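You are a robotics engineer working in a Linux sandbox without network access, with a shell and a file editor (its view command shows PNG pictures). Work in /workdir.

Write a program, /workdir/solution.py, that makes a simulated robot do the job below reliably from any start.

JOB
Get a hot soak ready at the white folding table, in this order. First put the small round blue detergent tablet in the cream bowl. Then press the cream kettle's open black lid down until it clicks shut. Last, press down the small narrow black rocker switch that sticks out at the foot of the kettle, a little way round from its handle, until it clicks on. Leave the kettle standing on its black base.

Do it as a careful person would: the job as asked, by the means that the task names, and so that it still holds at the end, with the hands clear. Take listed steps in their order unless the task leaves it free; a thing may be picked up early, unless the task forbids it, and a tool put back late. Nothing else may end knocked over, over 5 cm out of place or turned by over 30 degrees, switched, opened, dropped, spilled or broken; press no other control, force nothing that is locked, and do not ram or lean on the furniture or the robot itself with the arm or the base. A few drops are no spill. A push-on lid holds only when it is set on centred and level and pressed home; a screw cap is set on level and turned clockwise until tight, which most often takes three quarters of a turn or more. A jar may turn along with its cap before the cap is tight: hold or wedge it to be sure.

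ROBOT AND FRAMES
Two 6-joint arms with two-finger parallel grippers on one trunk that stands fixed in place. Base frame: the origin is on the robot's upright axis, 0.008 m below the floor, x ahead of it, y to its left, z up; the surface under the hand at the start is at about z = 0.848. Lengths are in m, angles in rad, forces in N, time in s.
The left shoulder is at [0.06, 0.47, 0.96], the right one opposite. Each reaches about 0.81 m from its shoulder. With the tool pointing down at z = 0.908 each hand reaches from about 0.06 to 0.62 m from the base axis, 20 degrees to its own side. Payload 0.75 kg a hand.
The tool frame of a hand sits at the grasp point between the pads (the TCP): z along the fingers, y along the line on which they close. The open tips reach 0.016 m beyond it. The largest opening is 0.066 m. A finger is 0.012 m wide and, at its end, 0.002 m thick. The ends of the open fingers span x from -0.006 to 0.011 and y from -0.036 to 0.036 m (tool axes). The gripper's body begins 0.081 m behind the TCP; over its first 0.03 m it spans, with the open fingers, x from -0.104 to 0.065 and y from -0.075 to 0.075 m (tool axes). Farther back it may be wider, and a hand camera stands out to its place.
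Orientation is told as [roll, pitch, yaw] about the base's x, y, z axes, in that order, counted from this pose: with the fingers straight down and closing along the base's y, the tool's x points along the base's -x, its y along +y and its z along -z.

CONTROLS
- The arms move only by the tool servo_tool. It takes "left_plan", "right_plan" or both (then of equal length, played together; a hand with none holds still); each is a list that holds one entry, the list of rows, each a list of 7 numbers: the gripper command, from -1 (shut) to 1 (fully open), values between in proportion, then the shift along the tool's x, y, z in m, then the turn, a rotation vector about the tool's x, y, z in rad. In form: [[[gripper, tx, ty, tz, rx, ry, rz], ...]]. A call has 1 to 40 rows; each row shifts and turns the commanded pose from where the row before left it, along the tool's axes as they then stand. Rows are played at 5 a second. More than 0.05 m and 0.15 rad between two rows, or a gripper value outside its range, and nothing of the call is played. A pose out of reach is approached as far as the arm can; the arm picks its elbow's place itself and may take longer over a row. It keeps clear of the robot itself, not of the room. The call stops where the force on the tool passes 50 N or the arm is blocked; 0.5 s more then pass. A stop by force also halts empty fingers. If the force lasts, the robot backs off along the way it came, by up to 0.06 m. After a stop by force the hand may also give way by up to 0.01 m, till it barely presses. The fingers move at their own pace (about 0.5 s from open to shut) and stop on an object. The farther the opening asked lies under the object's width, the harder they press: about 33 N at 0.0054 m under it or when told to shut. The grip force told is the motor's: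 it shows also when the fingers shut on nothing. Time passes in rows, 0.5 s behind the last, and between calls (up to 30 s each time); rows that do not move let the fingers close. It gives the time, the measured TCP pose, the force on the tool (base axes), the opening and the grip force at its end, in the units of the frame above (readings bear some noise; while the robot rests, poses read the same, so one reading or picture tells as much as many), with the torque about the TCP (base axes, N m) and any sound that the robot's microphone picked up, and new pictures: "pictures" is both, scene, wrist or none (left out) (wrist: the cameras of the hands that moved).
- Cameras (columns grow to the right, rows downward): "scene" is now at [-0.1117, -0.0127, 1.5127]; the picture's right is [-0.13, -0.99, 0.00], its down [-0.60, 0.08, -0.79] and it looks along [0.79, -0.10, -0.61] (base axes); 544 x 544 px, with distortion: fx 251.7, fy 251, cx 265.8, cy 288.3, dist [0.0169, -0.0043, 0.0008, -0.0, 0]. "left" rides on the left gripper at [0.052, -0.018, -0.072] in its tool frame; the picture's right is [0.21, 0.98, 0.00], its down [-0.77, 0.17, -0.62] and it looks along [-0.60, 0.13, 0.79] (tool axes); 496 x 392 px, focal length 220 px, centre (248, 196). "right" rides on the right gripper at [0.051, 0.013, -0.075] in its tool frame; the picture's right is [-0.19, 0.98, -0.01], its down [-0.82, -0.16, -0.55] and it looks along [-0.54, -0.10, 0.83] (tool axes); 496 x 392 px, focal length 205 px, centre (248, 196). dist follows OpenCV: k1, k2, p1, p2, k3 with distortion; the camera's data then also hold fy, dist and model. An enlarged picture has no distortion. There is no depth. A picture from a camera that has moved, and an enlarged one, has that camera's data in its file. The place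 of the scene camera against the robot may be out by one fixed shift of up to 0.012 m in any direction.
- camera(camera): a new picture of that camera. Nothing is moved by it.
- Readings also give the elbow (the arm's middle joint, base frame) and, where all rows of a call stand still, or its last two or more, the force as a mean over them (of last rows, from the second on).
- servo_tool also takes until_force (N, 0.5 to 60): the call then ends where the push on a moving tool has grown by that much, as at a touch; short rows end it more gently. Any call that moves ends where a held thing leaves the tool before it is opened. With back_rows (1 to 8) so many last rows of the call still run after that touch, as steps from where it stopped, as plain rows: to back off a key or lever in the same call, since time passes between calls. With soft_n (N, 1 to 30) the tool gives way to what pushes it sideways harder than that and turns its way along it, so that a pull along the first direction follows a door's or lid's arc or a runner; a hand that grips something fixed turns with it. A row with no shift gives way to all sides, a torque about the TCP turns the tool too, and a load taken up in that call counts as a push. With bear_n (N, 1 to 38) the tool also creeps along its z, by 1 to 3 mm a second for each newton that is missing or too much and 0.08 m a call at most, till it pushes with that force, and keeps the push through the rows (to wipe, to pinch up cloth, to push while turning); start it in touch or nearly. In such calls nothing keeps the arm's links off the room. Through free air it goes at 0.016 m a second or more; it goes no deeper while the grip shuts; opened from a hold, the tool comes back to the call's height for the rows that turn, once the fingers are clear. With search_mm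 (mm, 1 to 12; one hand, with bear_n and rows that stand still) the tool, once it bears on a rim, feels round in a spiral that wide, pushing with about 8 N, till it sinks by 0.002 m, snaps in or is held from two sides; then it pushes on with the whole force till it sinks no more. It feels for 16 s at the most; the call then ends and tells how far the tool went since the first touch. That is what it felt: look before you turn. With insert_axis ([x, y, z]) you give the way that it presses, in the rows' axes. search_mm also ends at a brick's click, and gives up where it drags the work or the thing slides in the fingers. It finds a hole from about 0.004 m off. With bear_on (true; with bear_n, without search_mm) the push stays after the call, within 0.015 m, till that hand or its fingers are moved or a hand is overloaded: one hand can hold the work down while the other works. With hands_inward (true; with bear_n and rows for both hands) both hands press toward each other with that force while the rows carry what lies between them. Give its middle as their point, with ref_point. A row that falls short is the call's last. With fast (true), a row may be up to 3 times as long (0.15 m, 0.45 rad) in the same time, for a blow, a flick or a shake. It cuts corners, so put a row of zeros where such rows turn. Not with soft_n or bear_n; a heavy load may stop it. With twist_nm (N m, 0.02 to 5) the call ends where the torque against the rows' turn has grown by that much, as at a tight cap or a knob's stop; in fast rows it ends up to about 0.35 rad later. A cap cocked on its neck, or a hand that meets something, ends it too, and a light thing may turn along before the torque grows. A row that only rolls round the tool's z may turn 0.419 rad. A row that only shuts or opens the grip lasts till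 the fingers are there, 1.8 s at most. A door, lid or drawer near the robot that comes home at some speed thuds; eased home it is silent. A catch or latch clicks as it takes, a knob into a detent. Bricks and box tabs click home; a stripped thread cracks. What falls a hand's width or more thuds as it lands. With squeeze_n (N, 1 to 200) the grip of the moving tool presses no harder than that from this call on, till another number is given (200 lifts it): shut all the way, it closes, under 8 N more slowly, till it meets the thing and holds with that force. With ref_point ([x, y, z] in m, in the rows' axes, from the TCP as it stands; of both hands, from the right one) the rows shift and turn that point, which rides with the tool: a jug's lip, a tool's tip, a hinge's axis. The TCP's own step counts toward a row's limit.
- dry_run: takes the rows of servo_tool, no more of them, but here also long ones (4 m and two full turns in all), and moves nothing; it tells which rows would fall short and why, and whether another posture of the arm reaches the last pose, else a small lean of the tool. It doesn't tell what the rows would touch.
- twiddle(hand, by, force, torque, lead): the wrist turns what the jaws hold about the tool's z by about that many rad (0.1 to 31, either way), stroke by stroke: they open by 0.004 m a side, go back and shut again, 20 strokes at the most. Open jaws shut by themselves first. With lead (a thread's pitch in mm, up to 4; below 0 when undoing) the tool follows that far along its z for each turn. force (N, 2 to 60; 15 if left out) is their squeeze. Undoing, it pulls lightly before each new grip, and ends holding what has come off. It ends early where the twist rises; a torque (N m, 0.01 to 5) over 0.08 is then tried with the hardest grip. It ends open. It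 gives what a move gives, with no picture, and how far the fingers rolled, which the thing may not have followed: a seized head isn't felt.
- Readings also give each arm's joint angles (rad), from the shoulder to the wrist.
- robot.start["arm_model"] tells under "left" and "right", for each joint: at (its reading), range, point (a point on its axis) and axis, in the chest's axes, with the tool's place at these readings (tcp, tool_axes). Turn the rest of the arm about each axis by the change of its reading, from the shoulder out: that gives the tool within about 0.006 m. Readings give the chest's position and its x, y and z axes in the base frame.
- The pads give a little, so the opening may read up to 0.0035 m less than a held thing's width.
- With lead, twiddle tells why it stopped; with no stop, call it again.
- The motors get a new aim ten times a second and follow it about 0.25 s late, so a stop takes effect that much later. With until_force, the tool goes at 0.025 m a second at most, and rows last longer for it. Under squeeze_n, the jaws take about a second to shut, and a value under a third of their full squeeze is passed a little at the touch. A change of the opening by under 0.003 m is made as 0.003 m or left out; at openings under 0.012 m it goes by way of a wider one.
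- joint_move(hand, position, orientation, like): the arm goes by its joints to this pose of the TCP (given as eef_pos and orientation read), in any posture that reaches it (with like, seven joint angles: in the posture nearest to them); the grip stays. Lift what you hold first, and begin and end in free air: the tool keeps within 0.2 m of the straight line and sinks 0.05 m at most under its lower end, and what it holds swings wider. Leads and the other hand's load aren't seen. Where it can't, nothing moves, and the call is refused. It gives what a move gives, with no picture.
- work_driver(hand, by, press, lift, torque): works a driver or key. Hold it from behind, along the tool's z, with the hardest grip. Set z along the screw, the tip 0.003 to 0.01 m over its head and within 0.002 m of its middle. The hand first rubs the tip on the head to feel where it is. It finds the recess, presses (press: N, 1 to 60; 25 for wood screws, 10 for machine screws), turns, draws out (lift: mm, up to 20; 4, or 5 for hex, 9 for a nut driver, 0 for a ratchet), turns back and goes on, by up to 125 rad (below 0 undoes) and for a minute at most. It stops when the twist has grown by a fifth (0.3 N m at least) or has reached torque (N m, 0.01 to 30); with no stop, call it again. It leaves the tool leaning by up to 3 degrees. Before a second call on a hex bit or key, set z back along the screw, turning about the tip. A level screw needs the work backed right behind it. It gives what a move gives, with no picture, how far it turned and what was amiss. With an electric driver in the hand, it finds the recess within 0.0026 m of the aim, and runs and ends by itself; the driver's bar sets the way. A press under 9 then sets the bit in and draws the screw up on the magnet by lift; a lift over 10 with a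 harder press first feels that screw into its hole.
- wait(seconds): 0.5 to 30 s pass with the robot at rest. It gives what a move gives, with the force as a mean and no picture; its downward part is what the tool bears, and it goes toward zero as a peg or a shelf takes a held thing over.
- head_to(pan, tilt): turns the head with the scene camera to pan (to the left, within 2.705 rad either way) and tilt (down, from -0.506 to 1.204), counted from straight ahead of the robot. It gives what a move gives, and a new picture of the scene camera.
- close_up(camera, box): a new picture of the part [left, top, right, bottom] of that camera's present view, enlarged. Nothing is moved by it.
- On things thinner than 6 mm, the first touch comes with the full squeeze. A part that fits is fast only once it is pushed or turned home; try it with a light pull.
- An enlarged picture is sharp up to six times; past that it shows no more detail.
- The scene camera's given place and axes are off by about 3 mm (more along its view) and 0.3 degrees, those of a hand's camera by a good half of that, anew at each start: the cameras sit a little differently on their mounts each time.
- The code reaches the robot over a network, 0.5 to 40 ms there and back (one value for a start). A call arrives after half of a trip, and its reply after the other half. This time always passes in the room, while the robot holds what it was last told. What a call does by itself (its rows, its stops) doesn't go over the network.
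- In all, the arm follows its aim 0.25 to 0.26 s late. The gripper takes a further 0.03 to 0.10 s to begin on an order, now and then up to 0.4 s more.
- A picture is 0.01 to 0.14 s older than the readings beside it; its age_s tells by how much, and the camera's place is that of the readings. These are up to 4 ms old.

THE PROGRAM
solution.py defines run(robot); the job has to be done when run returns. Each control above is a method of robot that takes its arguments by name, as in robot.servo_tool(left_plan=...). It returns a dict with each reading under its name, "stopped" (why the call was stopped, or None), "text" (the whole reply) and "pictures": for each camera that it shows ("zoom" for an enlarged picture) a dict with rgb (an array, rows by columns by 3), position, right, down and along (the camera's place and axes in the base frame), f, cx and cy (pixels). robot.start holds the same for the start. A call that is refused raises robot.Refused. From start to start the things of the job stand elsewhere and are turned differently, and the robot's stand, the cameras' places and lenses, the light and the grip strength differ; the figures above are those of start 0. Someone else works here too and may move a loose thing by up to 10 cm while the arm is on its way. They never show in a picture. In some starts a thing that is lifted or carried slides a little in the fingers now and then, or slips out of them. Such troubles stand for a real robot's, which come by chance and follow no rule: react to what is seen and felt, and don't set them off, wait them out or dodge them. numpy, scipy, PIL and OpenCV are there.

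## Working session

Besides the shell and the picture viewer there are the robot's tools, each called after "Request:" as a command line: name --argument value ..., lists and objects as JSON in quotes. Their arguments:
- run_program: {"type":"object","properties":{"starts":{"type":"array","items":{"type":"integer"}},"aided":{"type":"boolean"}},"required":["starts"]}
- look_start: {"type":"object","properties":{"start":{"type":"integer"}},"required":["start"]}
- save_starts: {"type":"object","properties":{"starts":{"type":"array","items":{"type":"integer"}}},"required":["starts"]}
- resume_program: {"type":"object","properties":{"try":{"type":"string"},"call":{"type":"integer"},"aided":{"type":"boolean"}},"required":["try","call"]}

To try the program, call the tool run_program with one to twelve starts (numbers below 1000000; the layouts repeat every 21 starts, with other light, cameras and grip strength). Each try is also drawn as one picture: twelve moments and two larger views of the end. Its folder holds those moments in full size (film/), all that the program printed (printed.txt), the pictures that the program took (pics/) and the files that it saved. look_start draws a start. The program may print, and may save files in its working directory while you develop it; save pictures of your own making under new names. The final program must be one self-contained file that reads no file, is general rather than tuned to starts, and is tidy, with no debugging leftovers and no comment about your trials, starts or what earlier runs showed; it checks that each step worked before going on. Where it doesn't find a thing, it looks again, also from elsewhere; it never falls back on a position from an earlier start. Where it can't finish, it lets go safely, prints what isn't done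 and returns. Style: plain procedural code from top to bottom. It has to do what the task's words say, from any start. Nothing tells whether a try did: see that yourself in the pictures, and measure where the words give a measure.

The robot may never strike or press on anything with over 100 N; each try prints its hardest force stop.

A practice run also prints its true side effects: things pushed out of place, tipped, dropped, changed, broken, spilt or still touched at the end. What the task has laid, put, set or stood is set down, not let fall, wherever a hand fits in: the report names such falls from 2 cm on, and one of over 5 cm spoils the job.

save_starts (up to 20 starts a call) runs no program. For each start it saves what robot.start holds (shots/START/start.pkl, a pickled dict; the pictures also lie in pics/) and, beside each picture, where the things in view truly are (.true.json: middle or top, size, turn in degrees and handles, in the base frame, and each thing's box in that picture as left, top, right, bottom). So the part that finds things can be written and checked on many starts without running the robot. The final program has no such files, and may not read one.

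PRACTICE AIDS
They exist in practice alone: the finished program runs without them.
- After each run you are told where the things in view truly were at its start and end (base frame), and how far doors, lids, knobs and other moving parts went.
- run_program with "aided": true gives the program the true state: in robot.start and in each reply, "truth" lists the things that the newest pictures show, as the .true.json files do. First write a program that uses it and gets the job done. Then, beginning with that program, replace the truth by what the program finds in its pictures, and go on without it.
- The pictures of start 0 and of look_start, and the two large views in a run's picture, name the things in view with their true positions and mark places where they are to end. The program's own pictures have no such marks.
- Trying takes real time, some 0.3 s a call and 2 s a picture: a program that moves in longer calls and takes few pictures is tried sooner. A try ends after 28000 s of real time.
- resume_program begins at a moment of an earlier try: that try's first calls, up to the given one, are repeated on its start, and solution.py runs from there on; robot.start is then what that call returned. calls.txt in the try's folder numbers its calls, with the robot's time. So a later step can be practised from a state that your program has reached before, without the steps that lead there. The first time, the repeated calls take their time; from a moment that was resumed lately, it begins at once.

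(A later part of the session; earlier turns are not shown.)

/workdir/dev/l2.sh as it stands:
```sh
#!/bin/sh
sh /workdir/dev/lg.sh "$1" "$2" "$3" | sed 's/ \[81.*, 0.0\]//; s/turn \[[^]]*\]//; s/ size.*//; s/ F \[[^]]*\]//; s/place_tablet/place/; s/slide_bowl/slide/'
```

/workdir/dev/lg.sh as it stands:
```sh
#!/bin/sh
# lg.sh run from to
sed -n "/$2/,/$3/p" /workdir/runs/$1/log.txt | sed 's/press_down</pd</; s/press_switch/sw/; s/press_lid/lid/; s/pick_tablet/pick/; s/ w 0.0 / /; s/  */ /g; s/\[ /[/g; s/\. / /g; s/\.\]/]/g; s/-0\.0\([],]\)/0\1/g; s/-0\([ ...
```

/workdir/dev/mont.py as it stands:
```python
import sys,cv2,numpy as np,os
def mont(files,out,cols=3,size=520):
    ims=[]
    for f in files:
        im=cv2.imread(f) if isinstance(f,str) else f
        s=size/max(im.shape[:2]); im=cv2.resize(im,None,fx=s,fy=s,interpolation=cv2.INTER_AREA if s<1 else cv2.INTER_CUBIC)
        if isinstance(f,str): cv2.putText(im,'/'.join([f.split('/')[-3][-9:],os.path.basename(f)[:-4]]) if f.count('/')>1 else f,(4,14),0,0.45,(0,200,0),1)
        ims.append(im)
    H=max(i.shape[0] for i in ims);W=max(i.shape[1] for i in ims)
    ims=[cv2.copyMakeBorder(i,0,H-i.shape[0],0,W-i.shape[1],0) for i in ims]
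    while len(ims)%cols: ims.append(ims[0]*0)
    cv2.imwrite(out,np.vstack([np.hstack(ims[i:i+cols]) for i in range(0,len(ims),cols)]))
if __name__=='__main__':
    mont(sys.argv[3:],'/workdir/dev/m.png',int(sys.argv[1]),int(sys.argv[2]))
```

Request:
run_program --starts '[27,36,37,21,22,23,24,25]' --aided true

```text
start 27: the program ran to its end; ended at 233 s after 258 calls; force stops 0; side effects: none; picture: runs/024_start27/film.png
truly, at the start (base frame, m): detergent tablet middle [0.428, -0.336, 0.85], turned -40.0 degrees; kettle lid middle [0.5, 0.078, 1.119], turned to 81.8 degrees (shut 0.0, open 82.0); kettle switch middle [0.49, 0.176, 0.88], turned to 0.0 degrees (shut 0.0, open 14.0)
truly, at the end (base frame, m): kettle lid middle [0.549, 0.082, 1.06], turned to -0.0 degrees (shut 0.0, open 82.0); kettle switch middle [0.489, 0.175, 0.87], turned to 14.0 degrees (shut 0.0, open 14.0)
truly, parts that move: kettle lid turns from 0 (shut) to 82 (open) degrees: 81.8 at the start, -0 to 81.8 on the way, -0 at the end; kettle switch turns from 0 (shut) to 14 (open) degrees: 0 at the start, 0 to 14 on the way, 14 at the end

start 36: the program ran to its end; ended at 170 s after 181 calls; force stops 0; side effects: none; picture: runs/024_start36/film.png
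truly, at the start (base frame, m): detergent tablet middle [0.494, -0.194, 0.856], turned -114.0 degrees; kettle lid middle [0.548, 0.106, 1.137], turned to 81.7 degrees (shut 0.0, open 82.0); kettle switch middle [0.535, 0.208, 0.888], turned to 0.0 degrees (shut 0.0, open 14.0)
truly, at the end (base frame, m): kettle lid middle [0.601, 0.111, 1.076], turned to -0.0 degrees (shut 0.0, open 82.0); kettle switch middle [0.536, 0.207, 0.878], turned to 14.0 degrees (shut 0.0, open 14.0)
truly, parts that move: kettle lid turns from 0 (shut) to 82 (open) degrees: 81.7 at the start, -0 to 81.7 on the way, -0 at the end; kettle switch turns from 0 (shut) to 14 (open) degrees: 0 at the start, 0 to 14 on the way, 14 at the end

start 37: the program ran to its end; ended at 227 s after 252 calls; force stops 0; side effects: starch bowl was pushed out of place; picture: runs/024_start37/film.png
truly, at the start (base frame, m): detergent tablet middle [0.605, -0.516, 0.851], turned -4.0 degrees; kettle lid middle [0.528, -0.188, 1.117], turned to 81.8 degrees (shut 0.0, open 82.0); kettle switch middle [0.522, -0.091, 0.881], turned to 0.0 degrees (shut 0.0, open 14.0); flat basin stopper middle [0.555, -0.387, 0.856], turned 92.0 degrees; kettle middle [0.55, -0.187, 0.958], turned -178.0 degrees
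truly, at the end (base frame, m): kettle lid middle [0.578, -0.187, 1.059], turned to -0.0 degrees (shut 0.0, open 82.0); kettle switch middle [0.523, -0.092, 0.871], turned to 14.0 degrees (shut 0.0, open 14.0); flat basin stopper middle [0.555, -0.387, 0.856], turned 92.0 degrees; kettle middle [0.55, -0.188, 0.958], turned -178.0 degrees
truly, parts that move: kettle lid turns from 0 (shut) to 82 (open) degrees: 81.8 at the start, -0 to 81.8 on the way, -0 at the end; kettle switch turns from 0 (shut) to 14 (open) degrees: 0 at the start, 0 to 14 on the way, 14 at the end

start 21: the program ran to its end; ended at 129 s after 127 calls; force stops 0; side effects: none; picture: runs/024_start21/film.png
truly, at the start (base frame, m): detergent tablet middle [0.338, -0.395, 0.857], turned 35.0 degrees; kettle lid middle [0.504, -0.017, 1.124], turned to 81.8 degrees (shut 0.0, open 82.0); kettle switch middle [0.501, 0.082, 0.887], turned to 0.0 degrees (shut 0.0, open 14.0); starch bowl middle [0.518, -0.288, 0.886], turned -86.0 degrees
truly, at the end (base frame, m): detergent tablet middle [0.518, -0.289, 0.861], turned 43.0 degrees; starch bowl top [0.517, -0.289, 0.852], turned -86.0 degrees; kettle lid middle [0.555, -0.015, 1.066], turned to -0.0 degrees (shut 0.0, open 82.0); kettle switch middle [0.503, 0.082, 0.877], turned to 14.0 degrees (shut 0.0, open 14.0); starch bowl middle [0.517, -0.289, 0.886], turned -86.0 degrees; flat basin stopper middle [0.348, -0.147, 0.861], turned 90.0 degrees
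truly, parts that move: kettle lid turns from 0 (shut) to 82 (open) degrees: 81.8 at the start, -0 to 81.8 on the way, -0 at the end; kettle switch turns from 0 (shut) to 14 (open) degrees: 0 at the start, 0 to 14 on the way, 14 at the end

start 22: the program ran to its end; ended at 127 s after 128 calls; force stops 0; side effects: none; picture: runs/024_start22/film.png
truly, at the start (base frame, m): detergent tablet middle [0.363, -0.361, 0.852], turned -151.0 degrees; kettle lid middle [0.497, 0.051, 1.115], turned to 81.8 degrees (shut 0.0, open 82.0); kettle switch middle [0.492, 0.148, 0.881], turned to -0.0 degrees (shut 0.0, open 14.0); flat basin stopper middle [0.306, -0.153, 0.857], turned 92.0 degrees; starch bowl middle [0.501, -0.195, 0.88], turned 127.0 degrees
truly, at the end (base frame, m): detergent tablet middle [0.505, -0.196, 0.855], turned -141.0 degrees; starch bowl top [0.501, -0.195, 0.847], turned 127.0 degrees; kettle lid middle [0.546, 0.054, 1.057], turned to -0.0 degrees (shut 0.0, open 82.0); kettle switch middle [0.491, 0.148, 0.872], turned to 14.0 degrees (shut 0.0, open 14.0); starch bowl middle [0.501, -0.195, 0.88], turned 127.0 degrees; flat basin stopper middle [0.306, -0.153, 0.857], turned 92.0 degrees
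truly, parts that move: kettle lid turns from 0 (shut) to 82 (open) degrees: 81.8 at the start, -0 to 81.8 on the way, -0 at the end; kettle switch turns from 0 (shut) to 14 (open) degrees: -0 at the start, -0 to 14 on the way, 14 at the end

start 23: the program ran to its end; ended at 125 s after 128 calls; force stops 0; side effects: none; picture: runs/024_start23/film.png
truly, at the start (base frame, m): detergent tablet middle [0.379, -0.501, 0.852], turned -125.0 degrees; kettle lid middle [0.504, -0.032, 1.124], turned to 81.7 degrees (shut 0.0, open 82.0); kettle switch middle [0.506, 0.068, 0.883], turned to 0.0 degrees (shut 0.0, open 14.0); starch bowl middle [0.511, -0.293, 0.882], turned 176.0 degrees; flat basin stopper middle [0.302, -0.223, 0.857], turned 88.0 degrees
truly, at the end (base frame, m): detergent tablet middle [0.516, -0.296, 0.856], turned -96.0 degrees; starch bowl top [0.511, -0.293, 0.848], turned 176.0 degrees; kettle lid middle [0.554, -0.036, 1.065], turned to -0.0 degrees (shut 0.0, open 82.0); kettle switch middle [0.507, 0.066, 0.873], turned to 14.0 degrees (shut 0.0, open 14.0); starch bowl middle [0.511, -0.293, 0.882], turned 176.0 degrees; flat basin stopper middle [0.302, -0.223, 0.857], turned 88.0 degrees
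truly, parts that move: kettle lid turns from 0 (shut) to 82 (open) degrees: 81.7 at the start, -0 to 81.7 on the way, -0 at the end; kettle switch turns from 0 (shut) to 14 (open) degrees: 0 at the start, 0 to 14 on the way, 14 at the end

start 24: the program ran to its end; ended at 139 s after 136 calls; force stops 0; side effects: none; picture: runs/024_start24/film.png
truly, at the start (base frame, m): detergent tablet middle [0.392, -0.419, 0.844], turned 23.0 degrees; starch bowl top [0.553, -0.291, 0.839], turned -118.0 degrees; kettle lid middle [0.516, -0.031, 1.088], turned to 81.8 degrees (shut 0.0, open 82.0); kettle switch middle [0.518, 0.059, 0.87], turned to -0.0 degrees (shut 0.0, open 14.0); flat basin stopper middle [0.307, -0.221, 0.848], turned 87.0 degrees; kettle middle [0.536, -0.032, 0.941], turned 177.0 degrees; sponge middle [0.551, -0.229, 0.853]; starch bowl middle [0.554, -0.291, 0.872], turned -118.0 degrees
truly, at the end (base frame, m): detergent tablet middle [0.561, -0.31, 0.848], turned 106.0 degrees; starch bowl top [0.553, -0.292, 0.839], turned -116.0 degrees; kettle lid middle [0.562, -0.034, 1.034], turned to -0.0 degrees (shut 0.0, open 82.0); kettle switch middle [0.519, 0.057, 0.861], turned to 14.0 degrees (shut 0.0, open 14.0); flat basin stopper middle [0.307, -0.221, 0.848], turned 87.0 degrees; starch bowl middle [0.553, -0.292, 0.872], turned -116.0 degrees
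truly, parts that move: kettle lid turns from 0 (shut) to 82 (open) degrees: 81.8 at the start, -0 to 81.8 on the way, -0 at the end; kettle switch turns from 0 (shut) to 14 (open) degrees: -0 at the start, -0 to 14 on the way, 14 at the end

start 25: the program ran to its end; ended at 124 s after 123 calls; force stops 0; side effects: none; picture: runs/024_start25/film.png
truly, at the start (base frame, m): detergent tablet middle [0.555, -0.383, 0.854], turned 66.0 degrees; kettle lid middle [0.511, 0.037, 1.12], turned to 81.8 degrees (shut 0.0, open 82.0); kettle switch middle [0.508, 0.135, 0.884], turned to 0.0 degrees (shut 0.0, open 14.0)
truly, at the end (base frame, m): detergent tablet middle [0.579, -0.173, 0.858], turned 83.0 degrees; kettle lid middle [0.562, 0.038, 1.062], turned to -0.0 degrees (shut 0.0, open 82.0); kettle switch middle [0.509, 0.134, 0.874], turned to 14.0 degrees (shut 0.0, open 14.0)
truly, parts that move: kettle lid turns from 0 (shut) to 82 (open) degrees: 81.8 at the start, -0 to 81.8 on the way, -0 at the end; kettle switch turns from 0 (shut) to 14 (open) degrees: 0 at the start, 0 to 14 on the way, 14 at the end
```

```bash
cd /workdir && sh dev/l2.sh 024_start37 'find_kettle' 'Done' | grep -v 'pd<set_down.*tab-tcp' | cut -c1-170 | head -190
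```

```text
3 find_kettle black: [0.5904 -0.1927 0.84 0.0463 1.0119 1.0051]  match 0.86 lid 1.4 ERR sw [9 -9 -1] hinge [8 -8 3]
5 find_bowl cream: [0.8031 -0.4468 0.84 0 1.0098 0.9522]  match 0.63 
8 find_tablet blue: [0.6161 -0.5313 0.84 0.011 0.9747 0.9801]  match 0.94 ERR [11 -15 -3]
8 way_nearer -> [-0.1102 0.0283 0 ]
 9 6.3 r travel<slide [0.7121 -0.4515 0.9875] err [-1 -2 0] lean 29 L -6 w 0.045
10 sight cream: [0.7995 -0.4351 0.8315 -0.0003 1.0098 0.9522]  match 0.86 ERR [9 0 -11]
12 find_bowl cream: [0.8032 -0.4463 0.84 0 1.0069 0.9574]  match 0.60 ERR [12 -11 -2]
 13 8.4 r move<slide [0.7112 -0.4382 0.9324] err [1 -2 -6] lean 28 L 5 w 0.045
 14 9.7 r move<slide [0.732 -0.438 0.8989] err [-1 -3 -2] lean 29 L -5 w 0.045
 15 12.9 r set_opening<slide [0.7334 -0.4359 0.8987] err [0 -1 -2] lean 29 L 2 w 0.0036 BOWL MOVED [9 -4 15] tilt 13 yaw -3.0 foot 0.843
 16 13.6 r creep<slide [0.7306 -0.4346 0.8917] err [2 -1 -13] lean 28 L 6 w 0.0038 BOWL MOVED [-4 1 -6] tilt 14 yaw -2.0 foot 0.837
 17 14.3 r creep<slide [0.725 -0.4348 0.8924] err [1 -2 -22] lean 28 L 3 w 0.0038 BOWL MOVED [-5 0 1] tilt 13 yaw -2.0 foot 0.838
 18 15.1 r creep<slide [0.7196 -0.4342 0.8961] err [1 -3 -27] lean 27 L 1 w 0.0038 BOWL MOVED [-6 0 2] tilt 12 yaw -2.0 foot 0.841
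 19 15.8 r creep<slide [0.714 -0.4327 0.9002] err [0 -3 -28] lean 27 L 1 w 0.0038 BOWL MOVED [-5 2 4] tilt 12 yaw -2.0 foot 0.845
 20 16.5 r creep<slide [0.708 -0.4311 0.9029] err [-1 -3 -29] lean 26 L 3 w 0.0038 BOWL MOVED [-6 1 2] tilt 12 yaw -3.0 foot 0.848
 21 17.2 r creep<slide [0.7031 -0.4301 0.9045] err [-1 -3 -29] lean 26 L 1 w 0.0038 BOWL MOVED [-5 2 1] tilt 11 yaw -2.0 foot 0.849
 22 17.9 r creep<slide [0.6984 -0.4287 0.9056] err [-1 -3 -28] lean 26 L 1 w 0.0038 BOWL MOVED [-4 1 2] tilt 11 yaw -2.0 foot 0.85
 23 18.6 r creep<slide [0.6935 -0.4267 0.905 ] err [-1 -2 -28] lean 26 L 1 w 0.0038 BOWL MOVED [-5 2 -1] tilt 11 yaw -2.0 foot 0.85
 24 19.3 r creep<slide [0.6893 -0.4257 0.9053] err [-1 -3 -27] lean 26 L 1 w 0.0038 BOWL MOVED [-4 1 0] tilt 11 yaw -3.0 foot 0.85
 25 20.0 r creep<slide [0.6838 -0.4244 0.9054] err [-1 -3 -27] lean 26 L 1 w 0.0038 BOWL MOVED [-6 1 0] tilt 11 yaw -3.0 foot 0.85
 26 20.7 r creep<slide [0.6788 -0.4228 0.9057] err [-1 -2 -26] lean 26 L 1 w 0.0038 BOWL MOVED [-5 2 0] tilt 11 yaw -3.0 foot 0.85
 27 21.4 r creep<slide [0.6744 -0.4214 0.9056] err [-1 -2 -25] lean 27 L 0 w 0.0038 BOWL MOVED [-4 1 0] tilt 11 yaw -3.0 foot 0.85
 28 22.1 r creep<slide [0.6698 -0.4197 0.9048] err [-1 -2 -25] lean 27 L 0 w 0.0038 BOWL MOVED [-5 1 -1] tilt 11 yaw -3.0 foot 0.849
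 29 22.8 r creep<slide [0.6649 -0.4186 0.9056] err [-1 -2 -24] lean 27 L 0 w 0.0038 BOWL MOVED [-5 2 1] tilt 11 yaw -3.0 foot 0.85
 30 23.5 r creep<slide [0.6601 -0.4172 0.9046] err [-1 -2 -25] lean 27 L -1 w 0.0038 BOWL MOVED [-4 1 -1] tilt 11 yaw -3.0 foot 0.849
 31 24.2 r creep<slide [0.6557 -0.4164 0.9055] err [0 -2 -24] lean 27 L 0 w 0.0038 BOWL MOVED [-5 1 1] tilt 11 yaw -3.0 foot 0.85
 32 24.9 r creep<slide [0.6505 -0.4154 0.9058] err [-1 -3 -23] lean 27 L 0 w 0.0038 BOWL MOVED [-5 1 0] tilt 11 yaw -3.0 foot 0.85
 33 25.6 r creep<slide [0.646 -0.414 0.9047] err [0 -3 -23] lean 27 L -1 w 0.0038 BOWL MOVED [-5 1 -1] tilt 11 yaw -3.0 foot 0.849
 34 26.4 r creep<slide [0.6408 -0.4125 0.9056] err [-1 -3 -23] lean 27 L 0 w 0.0038 BOWL MOVED [-4 3 -1] tilt 11 yaw -3.0 foot 0.845
 35 27.1 r creep<slide [0.6359 -0.4108 0.9052] err [-1 -2 -22] lean 27 L -1 w 0.0036 BOWL MOVED [-5 2 -1] tilt 11 yaw -3.0 foot 0.844
 36 27.8 r creep<slide [0.6313 -0.4097 0.9057] err [-1 -2 -22] lean 27 L -1 w 0.0036 BOWL MOVED [-4 1 0] tilt 11 yaw -4.0 foot 0.845
 37 28.5 r creep<slide [0.6264 -0.4083 0.9049] err [-1 -2 -22] lean 27 L -1 w 0.0036 BOWL MOVED [-5 1 0] tilt 11 yaw -4.0 foot 0.844
 38 29.2 r pd<set_down [0.6251 -0.4084 0.9024] err [-1 -3 -21] lean 27 L 0 w 0.0036 BOWL MOVED [-1 0 -3] tilt 11 yaw -4.0 foot 0.842
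 39 29.9 r pd<set_down [0.6244 -0.4078 0.9004] err [-1 -2 -20] lean 27 L -2 w 0.0036 BOWL MOVED [-1 0 -2] tilt 11 yaw -4.0 foot 0.839
 40 30.6 r pd<set_down [0.6226 -0.4081 0.8966] err [-2 -3 -21] lean 27 L -2 w 0.0036 BOWL MOVED [-2 0 -4] tilt 11 yaw -4.0 foot 0.836
 41 31.3 r pd<set_down [0.623 -0.4076 0.8965] err [-2 -3 -18] lean 27 L 0 w 0.0036 BOWL MOVED [1 1 1] tilt 11 yaw -4.0 foot 0.836
 42 32.0 r pd<set_down [0.6229 -0.4074 0.8967] err [-1 -2 -15] lean 27 L 0 w 0.0036
 43 32.7 r pd<set_down [0.6228 -0.4076 0.8966] err [0 -2 -12] lean 27 L -2 w 0.0036 BOWL MOVED [-1 0 0] tilt 11 yaw -4.0 foot 0.836
 44 33.4 r pd<set_down [0.6222 -0.4077 0.8957] err [0 -2 -10] lean 27 L -1 w 0.0036 BOWL MOVED [0 -1 -2] tilt 11 yaw -4.0 foot 0.835
 45 34.1 r pd<set_down [0.6223 -0.4077 0.8956] err [1 -2 -7] lean 27 L 3 w 0.0036 BOWL MOVED [0 1 0] tilt 11 yaw -4.0 foot 0.834
 46 34.8 r pd<set_down [0.6223 -0.4076 0.8956] err [2 -2 -4] lean 27 L 2 w 0.0036
 47 35.5 r pd<set_down [0.6217 -0.4073 0.8948] err [2 -2 -2] lean 27 L 2 w 0.0038 BOWL MOVED [-1 0 1] tilt 12 yaw -3.0 foot 0.834
 48 36.2 r pd<set_down [0.6214 -0.4073 0.8947] err [2 -2 1] lean 27 L 6 w 0.0038
 49 37.0 r pd<set_down [0.6214 -0.4072 0.8945] err [3 -2 4] lean 27 L 5 w 0.0038
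 50 37.7 r pd<set_down [0.6213 -0.4072 0.8946] err [4 -1 7] lean 27 L 8 w 0.0038
 51 38.4 r pd<set_down [0.6213 -0.4072 0.8946] err [5 -1 10] lean 27 L 8 w 0.0038
 52 39.1 r pd<set_down [0.6212 -0.4071 0.8944] err [5 -1 13] lean 27 L 8 w 0.0039 BOWL MOVED [0 1 0] tilt 13 yaw -3.0 foot 0.834
 53 39.8 r pd<set_down [0.621 -0.4072 0.8941] err [6 -1 16] lean 27 L 13 w 0.0039 BOWL MOVED [0 0 1] tilt 14 yaw -3.0 foot 0.834
 54 40.5 r set_down<slide [0.6206 -0.407 0.894 ] err [0 -2 -7] lean 26 L -3 w 0.0039 BOWL MOVED [-1 0 0] tilt 14 yaw -3.0 foot 0.834
 55 41.6 r set_opening<set_down [0.6206 -0.4069 0.8945] err [0 -1 -7] lean 26 L 0 w 0.0447 BOWL MOVED [-8 10 -9] tilt 1 yaw 39.0 foot 0.842
 56 42.5 r set_opening<slide [0.6206 -0.4069 0.8945] err [0 -1 -7] lean 26 L 0 w 0.0447
 57 44.1 r move<slide [0.5975 -0.4074 0.9275] err [1 -1 -17] lean 27 L -2 w 0.0447
 58 45.2 r lift<rest [0.5958 -0.4084 0.9597] err [-1 -2 -22] lean 27 L -9 w 0.0447
 59 48.6 r travel<rest [0.3046 -0.468 1.1529] err [5 2 -7] lean 1 L -6 w 0.0447
61 find_bowl cream: [0.6896 -0.41 0.84 0 1.0103 0.9526]  match 0.86 
63 find_kettle black: [0.5905 -0.1928 0.84 0.0459 1.0122 1.0048]  match 0.87 lid 1.4 ERR sw [9 -9 -1] hinge [8 -8 3]
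65 find_bowl cream: [0.6897 -0.4101 0.84 0 1.011 0.9498]  match 0.87 
68 find_tablet blue: [0.616 -0.5312 0.84 0.0281 0.9768 0.9787]  match 0.95 ERR [11 -15 -3]
 69 53.5 r travel<pick [0.6188 -0.5297 0.9742] err [1 0 -1] lean 0 L -6 w 0.0577
70 sight_tablet blue: [0.5917 -0.5316 0.8558 0.0446 0.9768 1 ]  match 1.00 ERR [-13 -16 13]
 71 55.1 r move<pick [0.5914 -0.5278 0.9084] err [-1 1 -20] lean 2 L 3 w 0.0577
 72 56.0 r move<pick [0.5922 -0.5281 0.9204] err [-1 2 -24] lean 3 L -7 w 0.0577
 73 56.7 r move<pick [0.5931 -0.5294 0.9261] err [-1 2 -23] lean 2 L -7 w 0.0577
74 sight_tablet blue: [0.6028 -0.5173 0.8489 0.0264 0.9537 1 ]  match 0.97 ERR [-2 -1 6]
 75 58.1 r move<pick [0.6044 -0.5184 0.9178] err [-1 -1 2] lean 0 L 0 w 0.0577
 76 59.0 r move<pick [0.6066 -0.5159 0.8999] err [2 -1 4] lean 0 L 6 w 0.0577 tab-tcp [-2 0 -49] foot 0.843 tilt 0
 77 59.8 r move<pick [0.605 -0.5152 0.8935] err [1 -1 2] lean 0 L 5 w 0.0577 tab-tcp [0 -1 -42] foot 0.843 tilt 0
78 sight_tablet blue: [0.6065 -0.5145 0.8451 0.0009 0.9639 1 ]  match 0.97 ERR [1 2 2]
 79 61.1 r move<pick [0.6089 -0.5128 0.8685] err [2 -1 4] lean 0 L 5 w 0.0577 tab-tcp [-4 -3 -18] foot 0.843 tilt 0
80 sight_tablet blue: [0.6098 -0.5139 0.8427 0.0314 0.9693 1 ]  match 0.96 ERR [5 2 0]
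 81 63.1 r set_opening<pick [0.6081 -0.5125 0.8665] err [1 -1 2] lean 0 L -3 w 0.0345 tab-tcp [-2 -5 -16] foot 0.843 tilt 0
release_pose [-0.0032 0.0018 0.0306] contents 0 lean 11.0 R 0.624 gap 0.0116
 82 65.6 r lift<place [0.6068 -0.5121 0.9454] err [0 0 -26] lean 3 L -8 w 0.0345 tab-tcp [-3 -4 -15] foot 0.92 tilt 3
 83 66.7 r lift<place [0.6074 -0.5129 0.9983] err [1 -1 -1] lean 1 L -3 w 0.0345 tab-tcp [3 2 -17] foot 0.972 tilt 0
 84 68.9 r travel<place [0.6766 -0.3945 0.9671] err [0 -2 -1] lean 16 L 3 w 0.0345 tab-tcp [4 8 -14] foot 0.939 tilt 15
85 sight cream: [0.6857 -0.4038 0.8385 -0.0007 1.0033 0.9498]  match 0.99 ERR [6 -5 -4]
87 find_bowl cream: [0.6834 -0.4064 0.8451 0 0.9939 0.9705]  match 0.81 ERR [3 -7 3]
release_pose [-0.0045 0.0188 0.0316] contents 148 lean 17.0 R 0.624 gap 0.0051
 88 71.9 r move<place [0.6819 -0.3822 0.9345] err [1 1 -1] lean 19 L 0 w 0.0345 tab-tcp [5 6 -12] foot 0.906 tilt 19
 89 73.0 r move<place [0.68 -0.3845 0.9001] err [0 1 -1] lean 17 L -5 w 0.0345 tab-tcp [5 7 -13] foot 0.871 tilt 17
 100 81.0 r set_down<place [0.6822 -0.3856 0.8743] err [1 0 -1] lean 17 L -4 w 0.0345 tab-tcp [4 4 -12] foot 0.847 tilt 15 BOWL MOVED [1 0 0] tilt 1 yaw 39.0 foot 0.842 
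 101 82.1 r set_opening<set_down [0.6822 -0.3865 0.8739] err [1 -1 -2] lean 17 L 1 w 0.0464 tab-tcp [5 6 -18] foot 0.846 tilt 1
 102 84.0 r lift<place [0.6821 -0.387 0.9475] err [1 -2 -27] lean 20 L -7 w 0.0464 BOWL MOVED [-1 0 0] tilt 1 yaw 39.0 foot 0.842
 103 85.0 r lift<place [0.6831 -0.3859 0.9732] err [2 0 -27] lean 22 L -3 w 0.0464
104 sight_tablet blue: [0.6785 -0.3955 0.8557 0.0286 0.9693 1 ]  match 1.00 ERR [-9 -14 10]
104 place -> True
 105 88.7 r travel<rest [0.3071 -0.467 1.1581] err [7 3 -2] lean 0 L 0 w 0.0464
107 find_bowl cream: [0.6847 -0.4063 0.8451 0 1.0012 0.9545]  match 0.84 
 108 92.3 r travel<slide [0.5902 -0.4058 0.9924] err [-3 -1 0] lean 27 L -2 w 0.0464
109 sight cream: [0.6853 -0.3933 0.8269 0.0001 1.0012 0.9545]  match 0.97 ERR [4 6 -15]
111 find_bowl cream: [0.6846 -0.4062 0.8451 0 1.0013 0.95 ]  match 0.85 ERR [4 -7 3]
 112 94.4 r move<slide [0.6022 -0.4038 0.9395] err [1 -1 5] lean 28 L 5 w 0.0464
 113 95.9 r move<slide [0.6158 -0.4015 0.8841] err [-4 -1 -1] lean 27 L -1 w 0.0464
 114 96.6 r move<slide [0.6216 -0.4009 0.8852] err [-2 -1 0] lean 27 L -1 w 0.0464
 115 99.8 r set_opening<slide [0.6218 -0.4003 0.8843] err [-1 0 -1] lean 27 L -1 w 0.0027 tab-tcp [47 20 -19] foot 0.851 tilt 16 BOWL MOVED [0 5 14] tilt 16 yaw 44.0 foot
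 116 100.5 r creep<slide [0.6259 -0.4007 0.8877] err [-2 1 -1] lean 27 L -2 w 0.0027 tab-tcp [47 21 -20] foot 0.854 tilt 16 BOWL MOVED [4 -1 3] tilt 16 yaw 45.0 foot 0.83
 117 101.2 r creep<slide [0.6304 -0.4019 0.8895] err [-2 1 -1] lean 27 L -3 w 0.0027 tab-tcp [47 20 -19] foot 0.856 tilt 16 BOWL MOVED [4 -1 2] tilt 16 yaw 45.0 foot 0.83
 118 102.0 r creep<slide [0.6353 -0.4034 0.8902] err [-2 1 -1] lean 27 L -3 w 0.0027 tab-tcp [47 20 -20] foot 0.857 tilt 16 BOWL MOVED [5 -1 1] tilt 16 yaw 45.0 foot 0.83
 119 102.7 r creep<slide [0.6405 -0.4049 0.8899] err [-2 1 -2] lean 27 L -2 w 0.0027 tab-tcp [47 20 -20] foot 0.857 tilt 16 BOWL MOVED [5 -2 -1] tilt 16 yaw 45.0 foot 0.8
 120 103.4 r creep<slide [0.6452 -0.4064 0.8903] err [-2 1 -2] lean 27 L -3 w 0.0027 tab-tcp [47 20 -20] foot 0.857 tilt 16 BOWL MOVED [5 -2 1] tilt 16 yaw 45.0 foot 0.83
 121 104.1 r creep<slide [0.6502 -0.4084 0.8899] err [-1 1 -2] lean 27 L -2 w 0.0027 tab-tcp [47 20 -20] foot 0.857 tilt 16 BOWL MOVED [5 -2 -1] tilt 16 yaw 45.0 foot 0.8
 122 104.8 r creep<slide [0.6549 -0.4099 0.8906] err [-2 1 -2] lean 27 L -3 w 0.0027 tab-tcp [46 20 -20] foot 0.857 tilt 16 BOWL MOVED [4 -1 1] tilt 16 yaw 45.0 foot 0.83
 123 105.5 r creep<slide [0.6594 -0.4112 0.8901] err [-2 1 -2] lean 27 L -4 w 0.0027 tab-tcp [47 20 -20] foot 0.857 tilt 16 BOWL MOVED [5 -2 -1] tilt 16 yaw 45.0 foot 0.8
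 124 106.2 r creep<slide [0.6645 -0.4122 0.8897] err [-1 2 -2] lean 27 L -4 w 0.0027 tab-tcp [46 19 -20] foot 0.856 tilt 16 BOWL MOVED [5 -1 0] tilt 16 yaw 45.0 foot 0.83
 125 106.9 r creep<slide [0.6694 -0.4145 0.89 ] err [-1 1 -3] lean 27 L -4 w 0.0027 tab-tcp [47 19 -20] foot 0.856 tilt 16 BOWL MOVED [5 -2 0] tilt 16 yaw 45.0 foot 0.836
 126 107.6 r creep<slide [0.6744 -0.4162 0.891 ] err [-1 1 -2] lean 27 L -3 w 0.0027 tab-tcp [47 20 -20] foot 0.858 tilt 16 BOWL MOVED [5 -2 1] tilt 16 yaw 45.0 foot 0.83
 127 108.3 r creep<slide [0.6791 -0.4173 0.8898] err [-1 2 -2] lean 27 L -3 w 0.0027 tab-tcp [47 19 -20] foot 0.856 tilt 16 BOWL MOVED [5 -1 -1] tilt 16 yaw 45.0 foot 0.8
 128 109.0 r creep<slide [0.6839 -0.4192 0.8903] err [-1 2 -2] lean 27 L -3 w 0.0027 tab-tcp [46 19 -19] foot 0.857 tilt 16 BOWL MOVED [4 -2 1] tilt 16 yaw 45.0 foot 0.83
 129 109.7 r creep<slide [0.6887 -0.4212 0.8904] err [-1 1 -2] lean 27 L -4 w 0.0027 tab-tcp [46 20 -19] foot 0.857 tilt 16 BOWL MOVED [5 -2 0] tilt 16 yaw 45.0 foot 0.83
 130 110.4 r creep<slide [0.6935 -0.4224 0.8899] err [-1 2 -3] lean 27 L -4 w 0.0027 tab-tcp [46 19 -20] foot 0.856 tilt 16 BOWL MOVED [5 -1 -1] tilt 16 yaw 45.0 foot 0.8
 131 111.1 r creep<slide [0.6984 -0.4247 0.8907] err [-1 1 -2] lean 27 L -4 w 0.0027 tab-tcp [47 20 -20] foot 0.857 tilt 16 BOWL MOVED [5 -2 1] tilt 16 yaw 45.0 foot 0.83
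 132 111.8 r creep<slide [0.7031 -0.4256 0.8895] err [-1 2 -3] lean 27 L -4 w 0.0027 tab-tcp [46 20 -19] foot 0.856 tilt 16 BOWL MOVED [4 -1 -1] tilt 16 yaw 45.0 foot 0.8
 133 112.5 r creep<slide [0.7075 -0.4277 0.8902] err [-1 1 -3] lean 27 L -5 w 0.0027 tab-tcp [45 20 -20] foot 0.857 tilt 16 BOWL MOVED [5 -2 1] tilt 16 yaw 45.0 foot 0.83
 134 113.2 r creep<slide [0.7128 -0.4295 0.8908] err [0 1 -2] lean 27 L -5 w 0.0027 tab-tcp [45 20 -20] foot 0.857 tilt 16 BOWL MOVED [5 -2 0] tilt 16 yaw 45.0 foot 0.837
 135 113.9 r creep<slide [0.7171 -0.4304 0.8893] err [-1 2 -3] lean 27 L -5 w 0.0027 tab-tcp [46 20 -20] foot 0.856 tilt 16 BOWL MOVED [4 -1 -2] tilt 16 yaw 45.0 foot 0.8
 136 114.7 r creep<slide [0.7225 -0.4326 0.8903] err [0 1 -3] lean 27 L -6 w 0.0027 tab-tcp [45 20 -20] foot 0.857 tilt 16 BOWL MOVED [5 -2 2] tilt 16 yaw 45.0 foot 0.837
 137 115.3 r creep<slide [0.7272 -0.434 0.8902] err [0 2 -3] lean 27 L -6 w 0.0027 tab-tcp [46 22 -20] foot 0.856 tilt 16 BOWL MOVED [5 1 -1] tilt 16 yaw 45.0 foot 0.836 
 138 116.1 r creep<slide [0.7319 -0.4361 0.8902] err [0 1 -3] lean 27 L -6 w 0.0027 tab-tcp [47 24 -21] foot 0.856 tilt 16 BOWL MOVED [6 0 -1] tilt 16 yaw 45.0 foot 0.836
 146 121.9 r set_down<slide [0.736 -0.4369 0.8821] err [2 1 2] lean 27 L 6 w 0.0027 tab-tcp [48 26 -21] foot 0.848 tilt 16 BOWL MOVED [-1 1 0] tilt 16 yaw 46.0 foot 0.828
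 147 123.2 r set_opening<set_down [0.7356 -0.4367 0.878 ] err [1 1 -2] lean 27 L 6 w 0.0447 tab-tcp [46 26 -22] foot 0.847 tilt 1 BOWL MOVED [5 0 -11] tilt 1 yaw 44.0 foo
 148 124.1 r set_opening<slide [0.7356 -0.4367 0.878 ] err [1 1 -2] lean 27 L 4 w 0.0447 tab-tcp [46 26 -22] foot 0.847 tilt 1
 149 125.6 r move<slide [0.7108 -0.4389 0.8967] err [0 2 -28] lean 25 L 3 w 0.0447 BOWL MOVED [-18 -1 0] tilt 1 yaw 54.0 foot 0.842
 150 126.5 r move<slide [0.7118 -0.4396 0.9138] err [-1 2 -31] lean 24 L -7 w 0.0447
 151 127.8 r lift<rest [0.7141 -0.4435 0.9964] err [1 -2 -5] lean 28 L -5 w 0.0447
 152 131.6 r travel<rest [0.3075 -0.4692 1.1583] err [8 1 -2] lean 1 L 1 w 0.0447
154 find_bowl cream: [0.7877 -0.4342 0.8451 0 1.0025 0.9545]  match 0.65 
Done: put the tablet in the bowl
156 find_kettle black: [0.5849 -0.1913 0.8451 0.0464 1.0048 1.0044]  match 0.85 lid 1.4 ERR sw [4 -8 4] hinge [3 -6 6]
 157 135.1 r travel<lid [0.4172 -0.2175 1.18 ] err [-1 -2 -1] lean 37 L -3 w 0.0657
158 sight black: [0.595 -0.1841 0.8337 0.0464 1.0048 1.0044]  match 0.78 lid 1.4 ERR sw [14 -1 -8] hinge [13 1 -5]
160 find_kettle black: [0.585 -0.1915 0.8451 0.0456 1.0072 1.0024]  match 0.78 lid 1.4 ERR sw [4 -8 4] hinge [3 -6 6]
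 161 139.6 r set_opening<lid [0.419 -0.2145 1.1818] err [1 1 0] lean 38 L -1
 162 145.5 r lid<shut_lid [0.5874 -0.2127 1.109 ] err [-2 1 -2] lean 37 L -3 [2.9, 0.0]
163 sight black: [0.588 -0.1877 0.8351 0.048 1.0048 1.0044]  match 0.91 lid 1.4 ERR sw [6 -5 -7] hinge [6 -3 -4]
 164 146.7 r move<bear_on_lid [0.6068 -0.2163 1.0968] err [-2 1 -3] lean 37 L -4 [2.9, 0.0]
 165 147.4 r pd<bear_on_lid [0.6085 -0.2158 1.0968] err [-1 1 0] lean 37 L 1 [2.9, 0.0]
 166 148.1 r pd<bear_on_lid [0.6094 -0.2152 1.0945] err [0 2 1] lean 37 L 4 [2.9, 0.0]
 167 148.8 r pd<bear_on_lid [0.6095 -0.2154 1.0888] err [1 2 -2] lean 37 L 5 [2.9, 0.0]
 168 149.5 r pd<bear_on_lid [0.6093 -0.2153 1.0822] err [2 2 -6] lean 37 L 5 [2.9, 0.0]
 169 150.2 r pd<bear_on_lid [0.6093 -0.2154 1.0773] err [3 2 -7] lean 37 L 8 [2.2, 0.0]
 170 150.9 r pd<bear_on_lid [0.6091 -0.2154 1.077 ] err [4 3 -5] lean 37 L 8 [2.1, 0.0]
 171 151.6 r pd<bear_on_lid [0.6091 -0.2154 1.077 ] err [4 3 -2] lean 38 L 8 [2.1, 0.0]
 172 152.3 r pd<bear_on_lid [0.6093 -0.2156 1.0768] err [4 2 1] lean 38 L 11 [1.9, 0.0]
 173 153.1 r pd<bear_on_lid [0.6093 -0.2156 1.0767] err [4 2 4] lean 38 L 12 [1.8, 0.0]
 174 153.8 r pd<bear_on_lid [0.6088 -0.2163 1.0758] err [3 2 6] lean 37 L 4 [1.2, 0.0]
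 175 154.5 r pd<bear_on_lid [0.6089 -0.2163 1.0757] err [3 2 9] lean 37 L 12 [1.1, 0.0]
 176 155.2 r pd<bear_on_lid [0.6086 -0.2166 1.0748] err [2 1 11] lean 37 L 6 [0.3, 0.0] HEARD:click
176 lid -> True
 177 156.9 r ease_off<rest [0.6065 -0.2186 1.1309] err [1 0 -2] lean 37 L -6 [0, 0.0]
 178 160.2 r travel<rest [0.3054 -0.4669 1.1574] err [5 3 -3] lean 0 L -1 [0, 0.0]
180 find_kettle black: [0.5851 -0.1915 0.8451 0.0466 1.0064 1.0019]  match 0.86 lid 0.0 ERR sw [4 -8 3] hinge [3 -6 6]
Done: shut the kettle's lid
184 find_kettle black: [0.5851 -0.1916 0.8451 0.046 1.0073 1.0005]  match 0.86 lid 0.0 ERR sw [4 -8 3] hinge [3 -6 6]
 185 167.1 r move<bear_on_lid [0.5698 -0.2132 1.0943] err [1 2 -1] lean 34 L 5 [0, 0.0]
 186 167.8 r move<bear_on_lid [0.5695 -0.2153 1.085 ] err [3 3 -10] lean 34 L 3 [0, 0.0]
 187 168.5 r move<bear_on_lid [0.5691 -0.2163 1.0822] err [4 3 -17] lean 33 L -4 [0, 0.0]
 188 169.2 r move<bear_on_lid [0.5674 -0.2174 1.0836] err [4 3 -22] lean 33 L -8 [0, 0.0]
 189 169.9 r move<bear_on_lid [0.5675 -0.2169 1.0914] err [5 3 -20] lean 33 L -6 [0, 0.0]
 190 170.6 r pd<bear_on_lid [0.5674 -0.217 1.0914] err [5 3 -17] lean 33 L 1 [0, 0.0]
 191 171.3 r pd<bear_on_lid [0.5673 -0.2174 1.0893] err [5 3 -16] lean 33 L 3 [0, 0.0]
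 192 172.0 r pd<bear_on_lid [0.5674 -0.2175 1.0857] err [5 3 -17] lean 33 L 2 [0, 0.0]
 193 172.7 r pd<bear_on_lid [0.5674 -0.2174 1.0828] err [5 3 -17] lean 33 L 1 [0, 0.0]
 194 173.4 r pd<bear_on_lid [0.5676 -0.2174 1.0792] err [6 3 -17] lean 33 L 2 [0, 0.0]
 195 174.1 r pd<bear_on_lid [0.5672 -0.2175 1.0768] err [6 2 -17] lean 33 L 2 [0, 0.0]
 196 174.8 r pd<bear_on_lid [0.567 -0.2175 1.0767] err [6 2 -14] lean 33 L 4 [0, 0.0]
 197 175.6 r pd<bear_on_lid [0.5669 -0.2175 1.0767] err [5 2 -11] lean 33 L 3 [0, 0.0]
 198 176.3 r pd<bear_on_lid [0.5669 -0.2175 1.0768] err [5 2 -8] lean 33 L 3 [0, 0.0]
 199 177.0 r pd<bear_on_lid [0.5669 -0.2175 1.0768] err [5 2 -5] lean 33 L 4 [0, 0.0]
 200 177.7 r pd<bear_on_lid [0.5669 -0.2175 1.0768] err [5 2 -2] lean 33 L 5 [0, 0.0]
 201 178.4 r pd<bear_on_lid [0.5668 -0.2176 1.0768] err [5 2 1] lean 33 L 7 [0, 0.0]
 202 179.1 r pd<bear_on_lid [0.5667 -0.2179 1.0769] err [5 2 5] lean 33 L 4 [0, 0.0]
 203 179.8 r pd<bear_on_lid [0.5665 -0.2179 1.0768] err [4 2 7] lean 33 L 7 [0, 0.0]
 204 180.5 r pd<bear_on_lid [0.5665 -0.2178 1.0769] err [4 2 11] lean 33 L 8 [0, 0.0]
 205 181.2 r pd<bear_on_lid [0.5664 -0.2181 1.077 ] err [4 1 14] lean 33 L 6 [0, 0.0]
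 206 181.9 r pd<bear_on_lid [0.5662 -0.2182 1.077 ] err [4 1 17] lean 33 L 14 [0, 0.0]
 207 182.7 r pd<bear_on_lid [0.5662 -0.2182 1.077 ] err [4 1 20] lean 33 L 14 [0, 0.0]
 208 183.4 r pd<bear_on_lid [0.5663 -0.2182 1.077 ] err [4 1 23] lean 33 L 15 KETTLE MOVED [0 0 0 0 -1 0] [0, 0.0]
 209 184.1 r pd<bear_on_lid [0.5663 -0.2182 1.077 ] err [4 1 26] lean 33 L 14 KETTLE MOVED [0 -1 0 0 0 0] [0, 0.0]
 210 184.8 r pd<bear_on_lid [0.5663 -0.2183 1.0772] err [3 1 29] lean 33 L 10 [0, 0.0]
 211 185.5 r pd<bear_on_lid [0.5663 -0.2183 1.0772] err [3 1 32] lean 33 L 18 [0, 0.0]
 212 186.2 r pd<bear_on_lid [0.5663 -0.2183 1.0773] err [3 1 35] lean 33 L 15 [0, 0.0]
 213 186.9 r pd<bear_on_lid [0.5663 -0.2183 1.0773] err [3 1 38] lean 33 L 21 [0, 0.0]
 214 187.6 r pd<bear_on_lid [0.5663 -0.2183 1.0773] err [3 1 41] lean 33 L 20 KETTLE MOVED [0 0 0 -1 0 0] [0, 0.0]
 215 188.3 r pd<bear_on_lid [0.5664 -0.2183 1.0773] err [3 1 44] lean 33 L 19 [0, 0.0]
 216 189.0 r pd<bear_on_lid [0.5663 -0.2184 1.0773] err [3 0 47] lean 33 L 23 [0, 0.0]
216 hold_kettle -> True
 217 193.6 l travel<sw [0.4884 -0.0382 0.9662] err [-1 4 -6] lean 47 L 0 other 25 [0, 0.0]
218 sight black: [0.5838 -0.2003 0.846 0.0454 1.0064 1.0019]  match 0.97 lid 0.0 ERR sw [1 -16 4] hinge [2 -14 7]
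 219 195.5 l move<sw [0.5173 -0.0927 0.9299] err [1 3 -6] lean 47 L -2 other 24 [0, 0.0]
220 sight black: [0.577 -0.2001 0.845 0.0446 1.0064 1.0019]  match 0.98 lid 0.0 ERR sw [-5 -16 3] hinge [-4 -14 6]
```

```bash
cd /workdir && python dev/showfits.py 4 400 024_start37:5,10,61,85,104,109,111,154; for r in 024_start27 024_start36 014_start16 014_start27; do echo $r; sh dev/lg.sh $r 'find_kettle' 'Done' | grep -B1 'set_opening<s' | grep 'BOWL MOVED' | sed 's/ F \[[^]]*\]//; s/tab-tcp.*tilt [0-9]* BOWL/BOWL/; s/ \[81.*//' | cut -c1-170 | head -12; done
```

```text
024_start27
 15 13.2 r set_opening<slide_bowl [0.6934 -0.1804 0.9002] err [0 -2 -3] lean 33 L 5 w 0.0034 BOWL MOVED [14 1 16] tilt 18 yaw 49.0 foot 0.835
 63 47.7 r set_down<slide_bowl [0.5553 -0.2438 0.8948] err [0 -2 -5] lean 31 L -1 w 0.0037 BOWL MOVED [2 0 -1] tilt 20 yaw 46.0 foot 0.828
 64 49.3 r set_opening<set_down [0.5552 -0.2444 0.895 ] err [0 -3 -5] lean 31 L -2 w 0.0453 BOWL MOVED [4 5 -13] tilt 0 yaw 41.0 foot 0.841
 113 91.2 r set_down<place_tablet [0.6436 -0.2183 0.8618] err [4 0 5] lean 14 L 9 w 0.0307 BOWL MOVED [-1 0 0] tilt 0 yaw 40.0 foot 0.841
 114 92.3 r set_opening<set_down [0.6427 -0.2177 0.862 ] err [3 0 5] lean 13 L 3 w 0.0437 BOWL MOVED [2 -5 0] tilt 0 yaw 40.0 foot 0.841
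 127 108.9 r set_opening<slide_bowl [0.5633 -0.2565 0.894 ] err [0 -1 0] lean 30 L 2 w 0.0021 BOWL MOVED [1 -2 12] tilt 13 yaw 38.0 foot 0
 163 136.6 r set_opening<set_down [0.6852 -0.19 0.8883] err [4 -1 0] lean 30 L -4 w 0.0451 BOWL MOVED [6 3 -13] tilt 0 yaw 39.0 foot 0.84
024_start36
 15 13.5 r set_opening<slide_bowl [0.5924 -0.1455 0.9079] err [1 -2 -5] lean 19 L -1 w 0.0024 BOWL MOVED [-1 3 1] tilt 1 yaw -42.0 foot 0.846
 43 34.4 r set_down<slide_bowl [0.5458 -0.1742 0.9073] err [0 -1 -8] lean 16 L -3 w 0.0024 BOWL MOVED [1 0 0] tilt 0 yaw -40.0 foot 0.847
 104 95.0 r set_opening<slide_bowl [0.5429 -0.1747 0.9142] err [1 -1 0] lean 19 L 2 w 0.0024 BOWL MOVED [1 1 0] tilt 0 yaw -39.0 foot 0.847
 122 108.4 r set_down<slide_bowl [0.594 -0.148 0.9144] err [2 -1 1] lean 18 L 7 w 0.0024 BOWL MOVED [-1 -1 0] tilt 0 yaw -39.0 foot 0.847
014_start16
 18 15.5 r set_opening<slide_bowl [0.7296 -0.4331 0.8892] err [-1 1 -3] lean 31 L -1 w 0.0039 BOWL MOVED [1 2 16] tilt 17 yaw 6.0 foot 0.836
 42 32.7 r creep<slide_bowl [0.6137 -0.4072 0.8953] err [-1 -3 -24] lean 29 L -3 w 0.0039 BOWL MOVED [-5 0 -1] tilt 15 yaw 5.0 foot 0.842
 43 33.8 r set_opening<slide_bowl [0.6145 -0.4068 0.8995] err [0 -2 -19] lean 30 L -2 w 0.0452 BOWL MOVED [9 -5 -19] tilt 1 yaw -2.0 foot 0.842
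 107 92.2 r set_opening<slide_bowl [0.6258 -0.4086 0.8899] err [0 -1 -3] lean 25 L -1 w 0.0043 BOWL MOVED [2 1 8] tilt 9 yaw -2.0 foot 0.838
 129 108.1 r creep<slide_bowl [0.7315 -0.4332 0.8951] err [-2 -2 -7] lean 25 L -7 w 0.0043 BOWL MOVED [6 4 -1] tilt 9 yaw 0.0 foot 0.841
 130 109.4 r set_opening<slide_bowl [0.7326 -0.4328 0.8959] err [0 -1 -6] lean 25 L 0 w 0.0443 BOWL MOVED [4 0 -11] tilt 1 yaw 1.0 foot 0.842
014_start27
 15 12.8 r set_opening<slide_bowl [0.6891 -0.188 0.8982] err [-1 1 -3] lean 33 L -2 w 0.0032 BOWL MOVED [8 -7 13] tilt 15 yaw 46.0 foot 0.832
 45 34.2 r creep<slide_bowl [0.5527 -0.2504 0.9051] err [-1 0 -21] lean 31 L -2 w 0.0032 BOWL MOVED [-5 -2 1] tilt 13 yaw 44.0 foot 0.84
 46 35.3 r set_opening<slide_bowl [0.5526 -0.2503 0.9057] err [-1 0 -20] lean 31 L -4 w 0.0449 BOWL MOVED [-2 2 -18] tilt 0 yaw 42.0 foot 0.841
```

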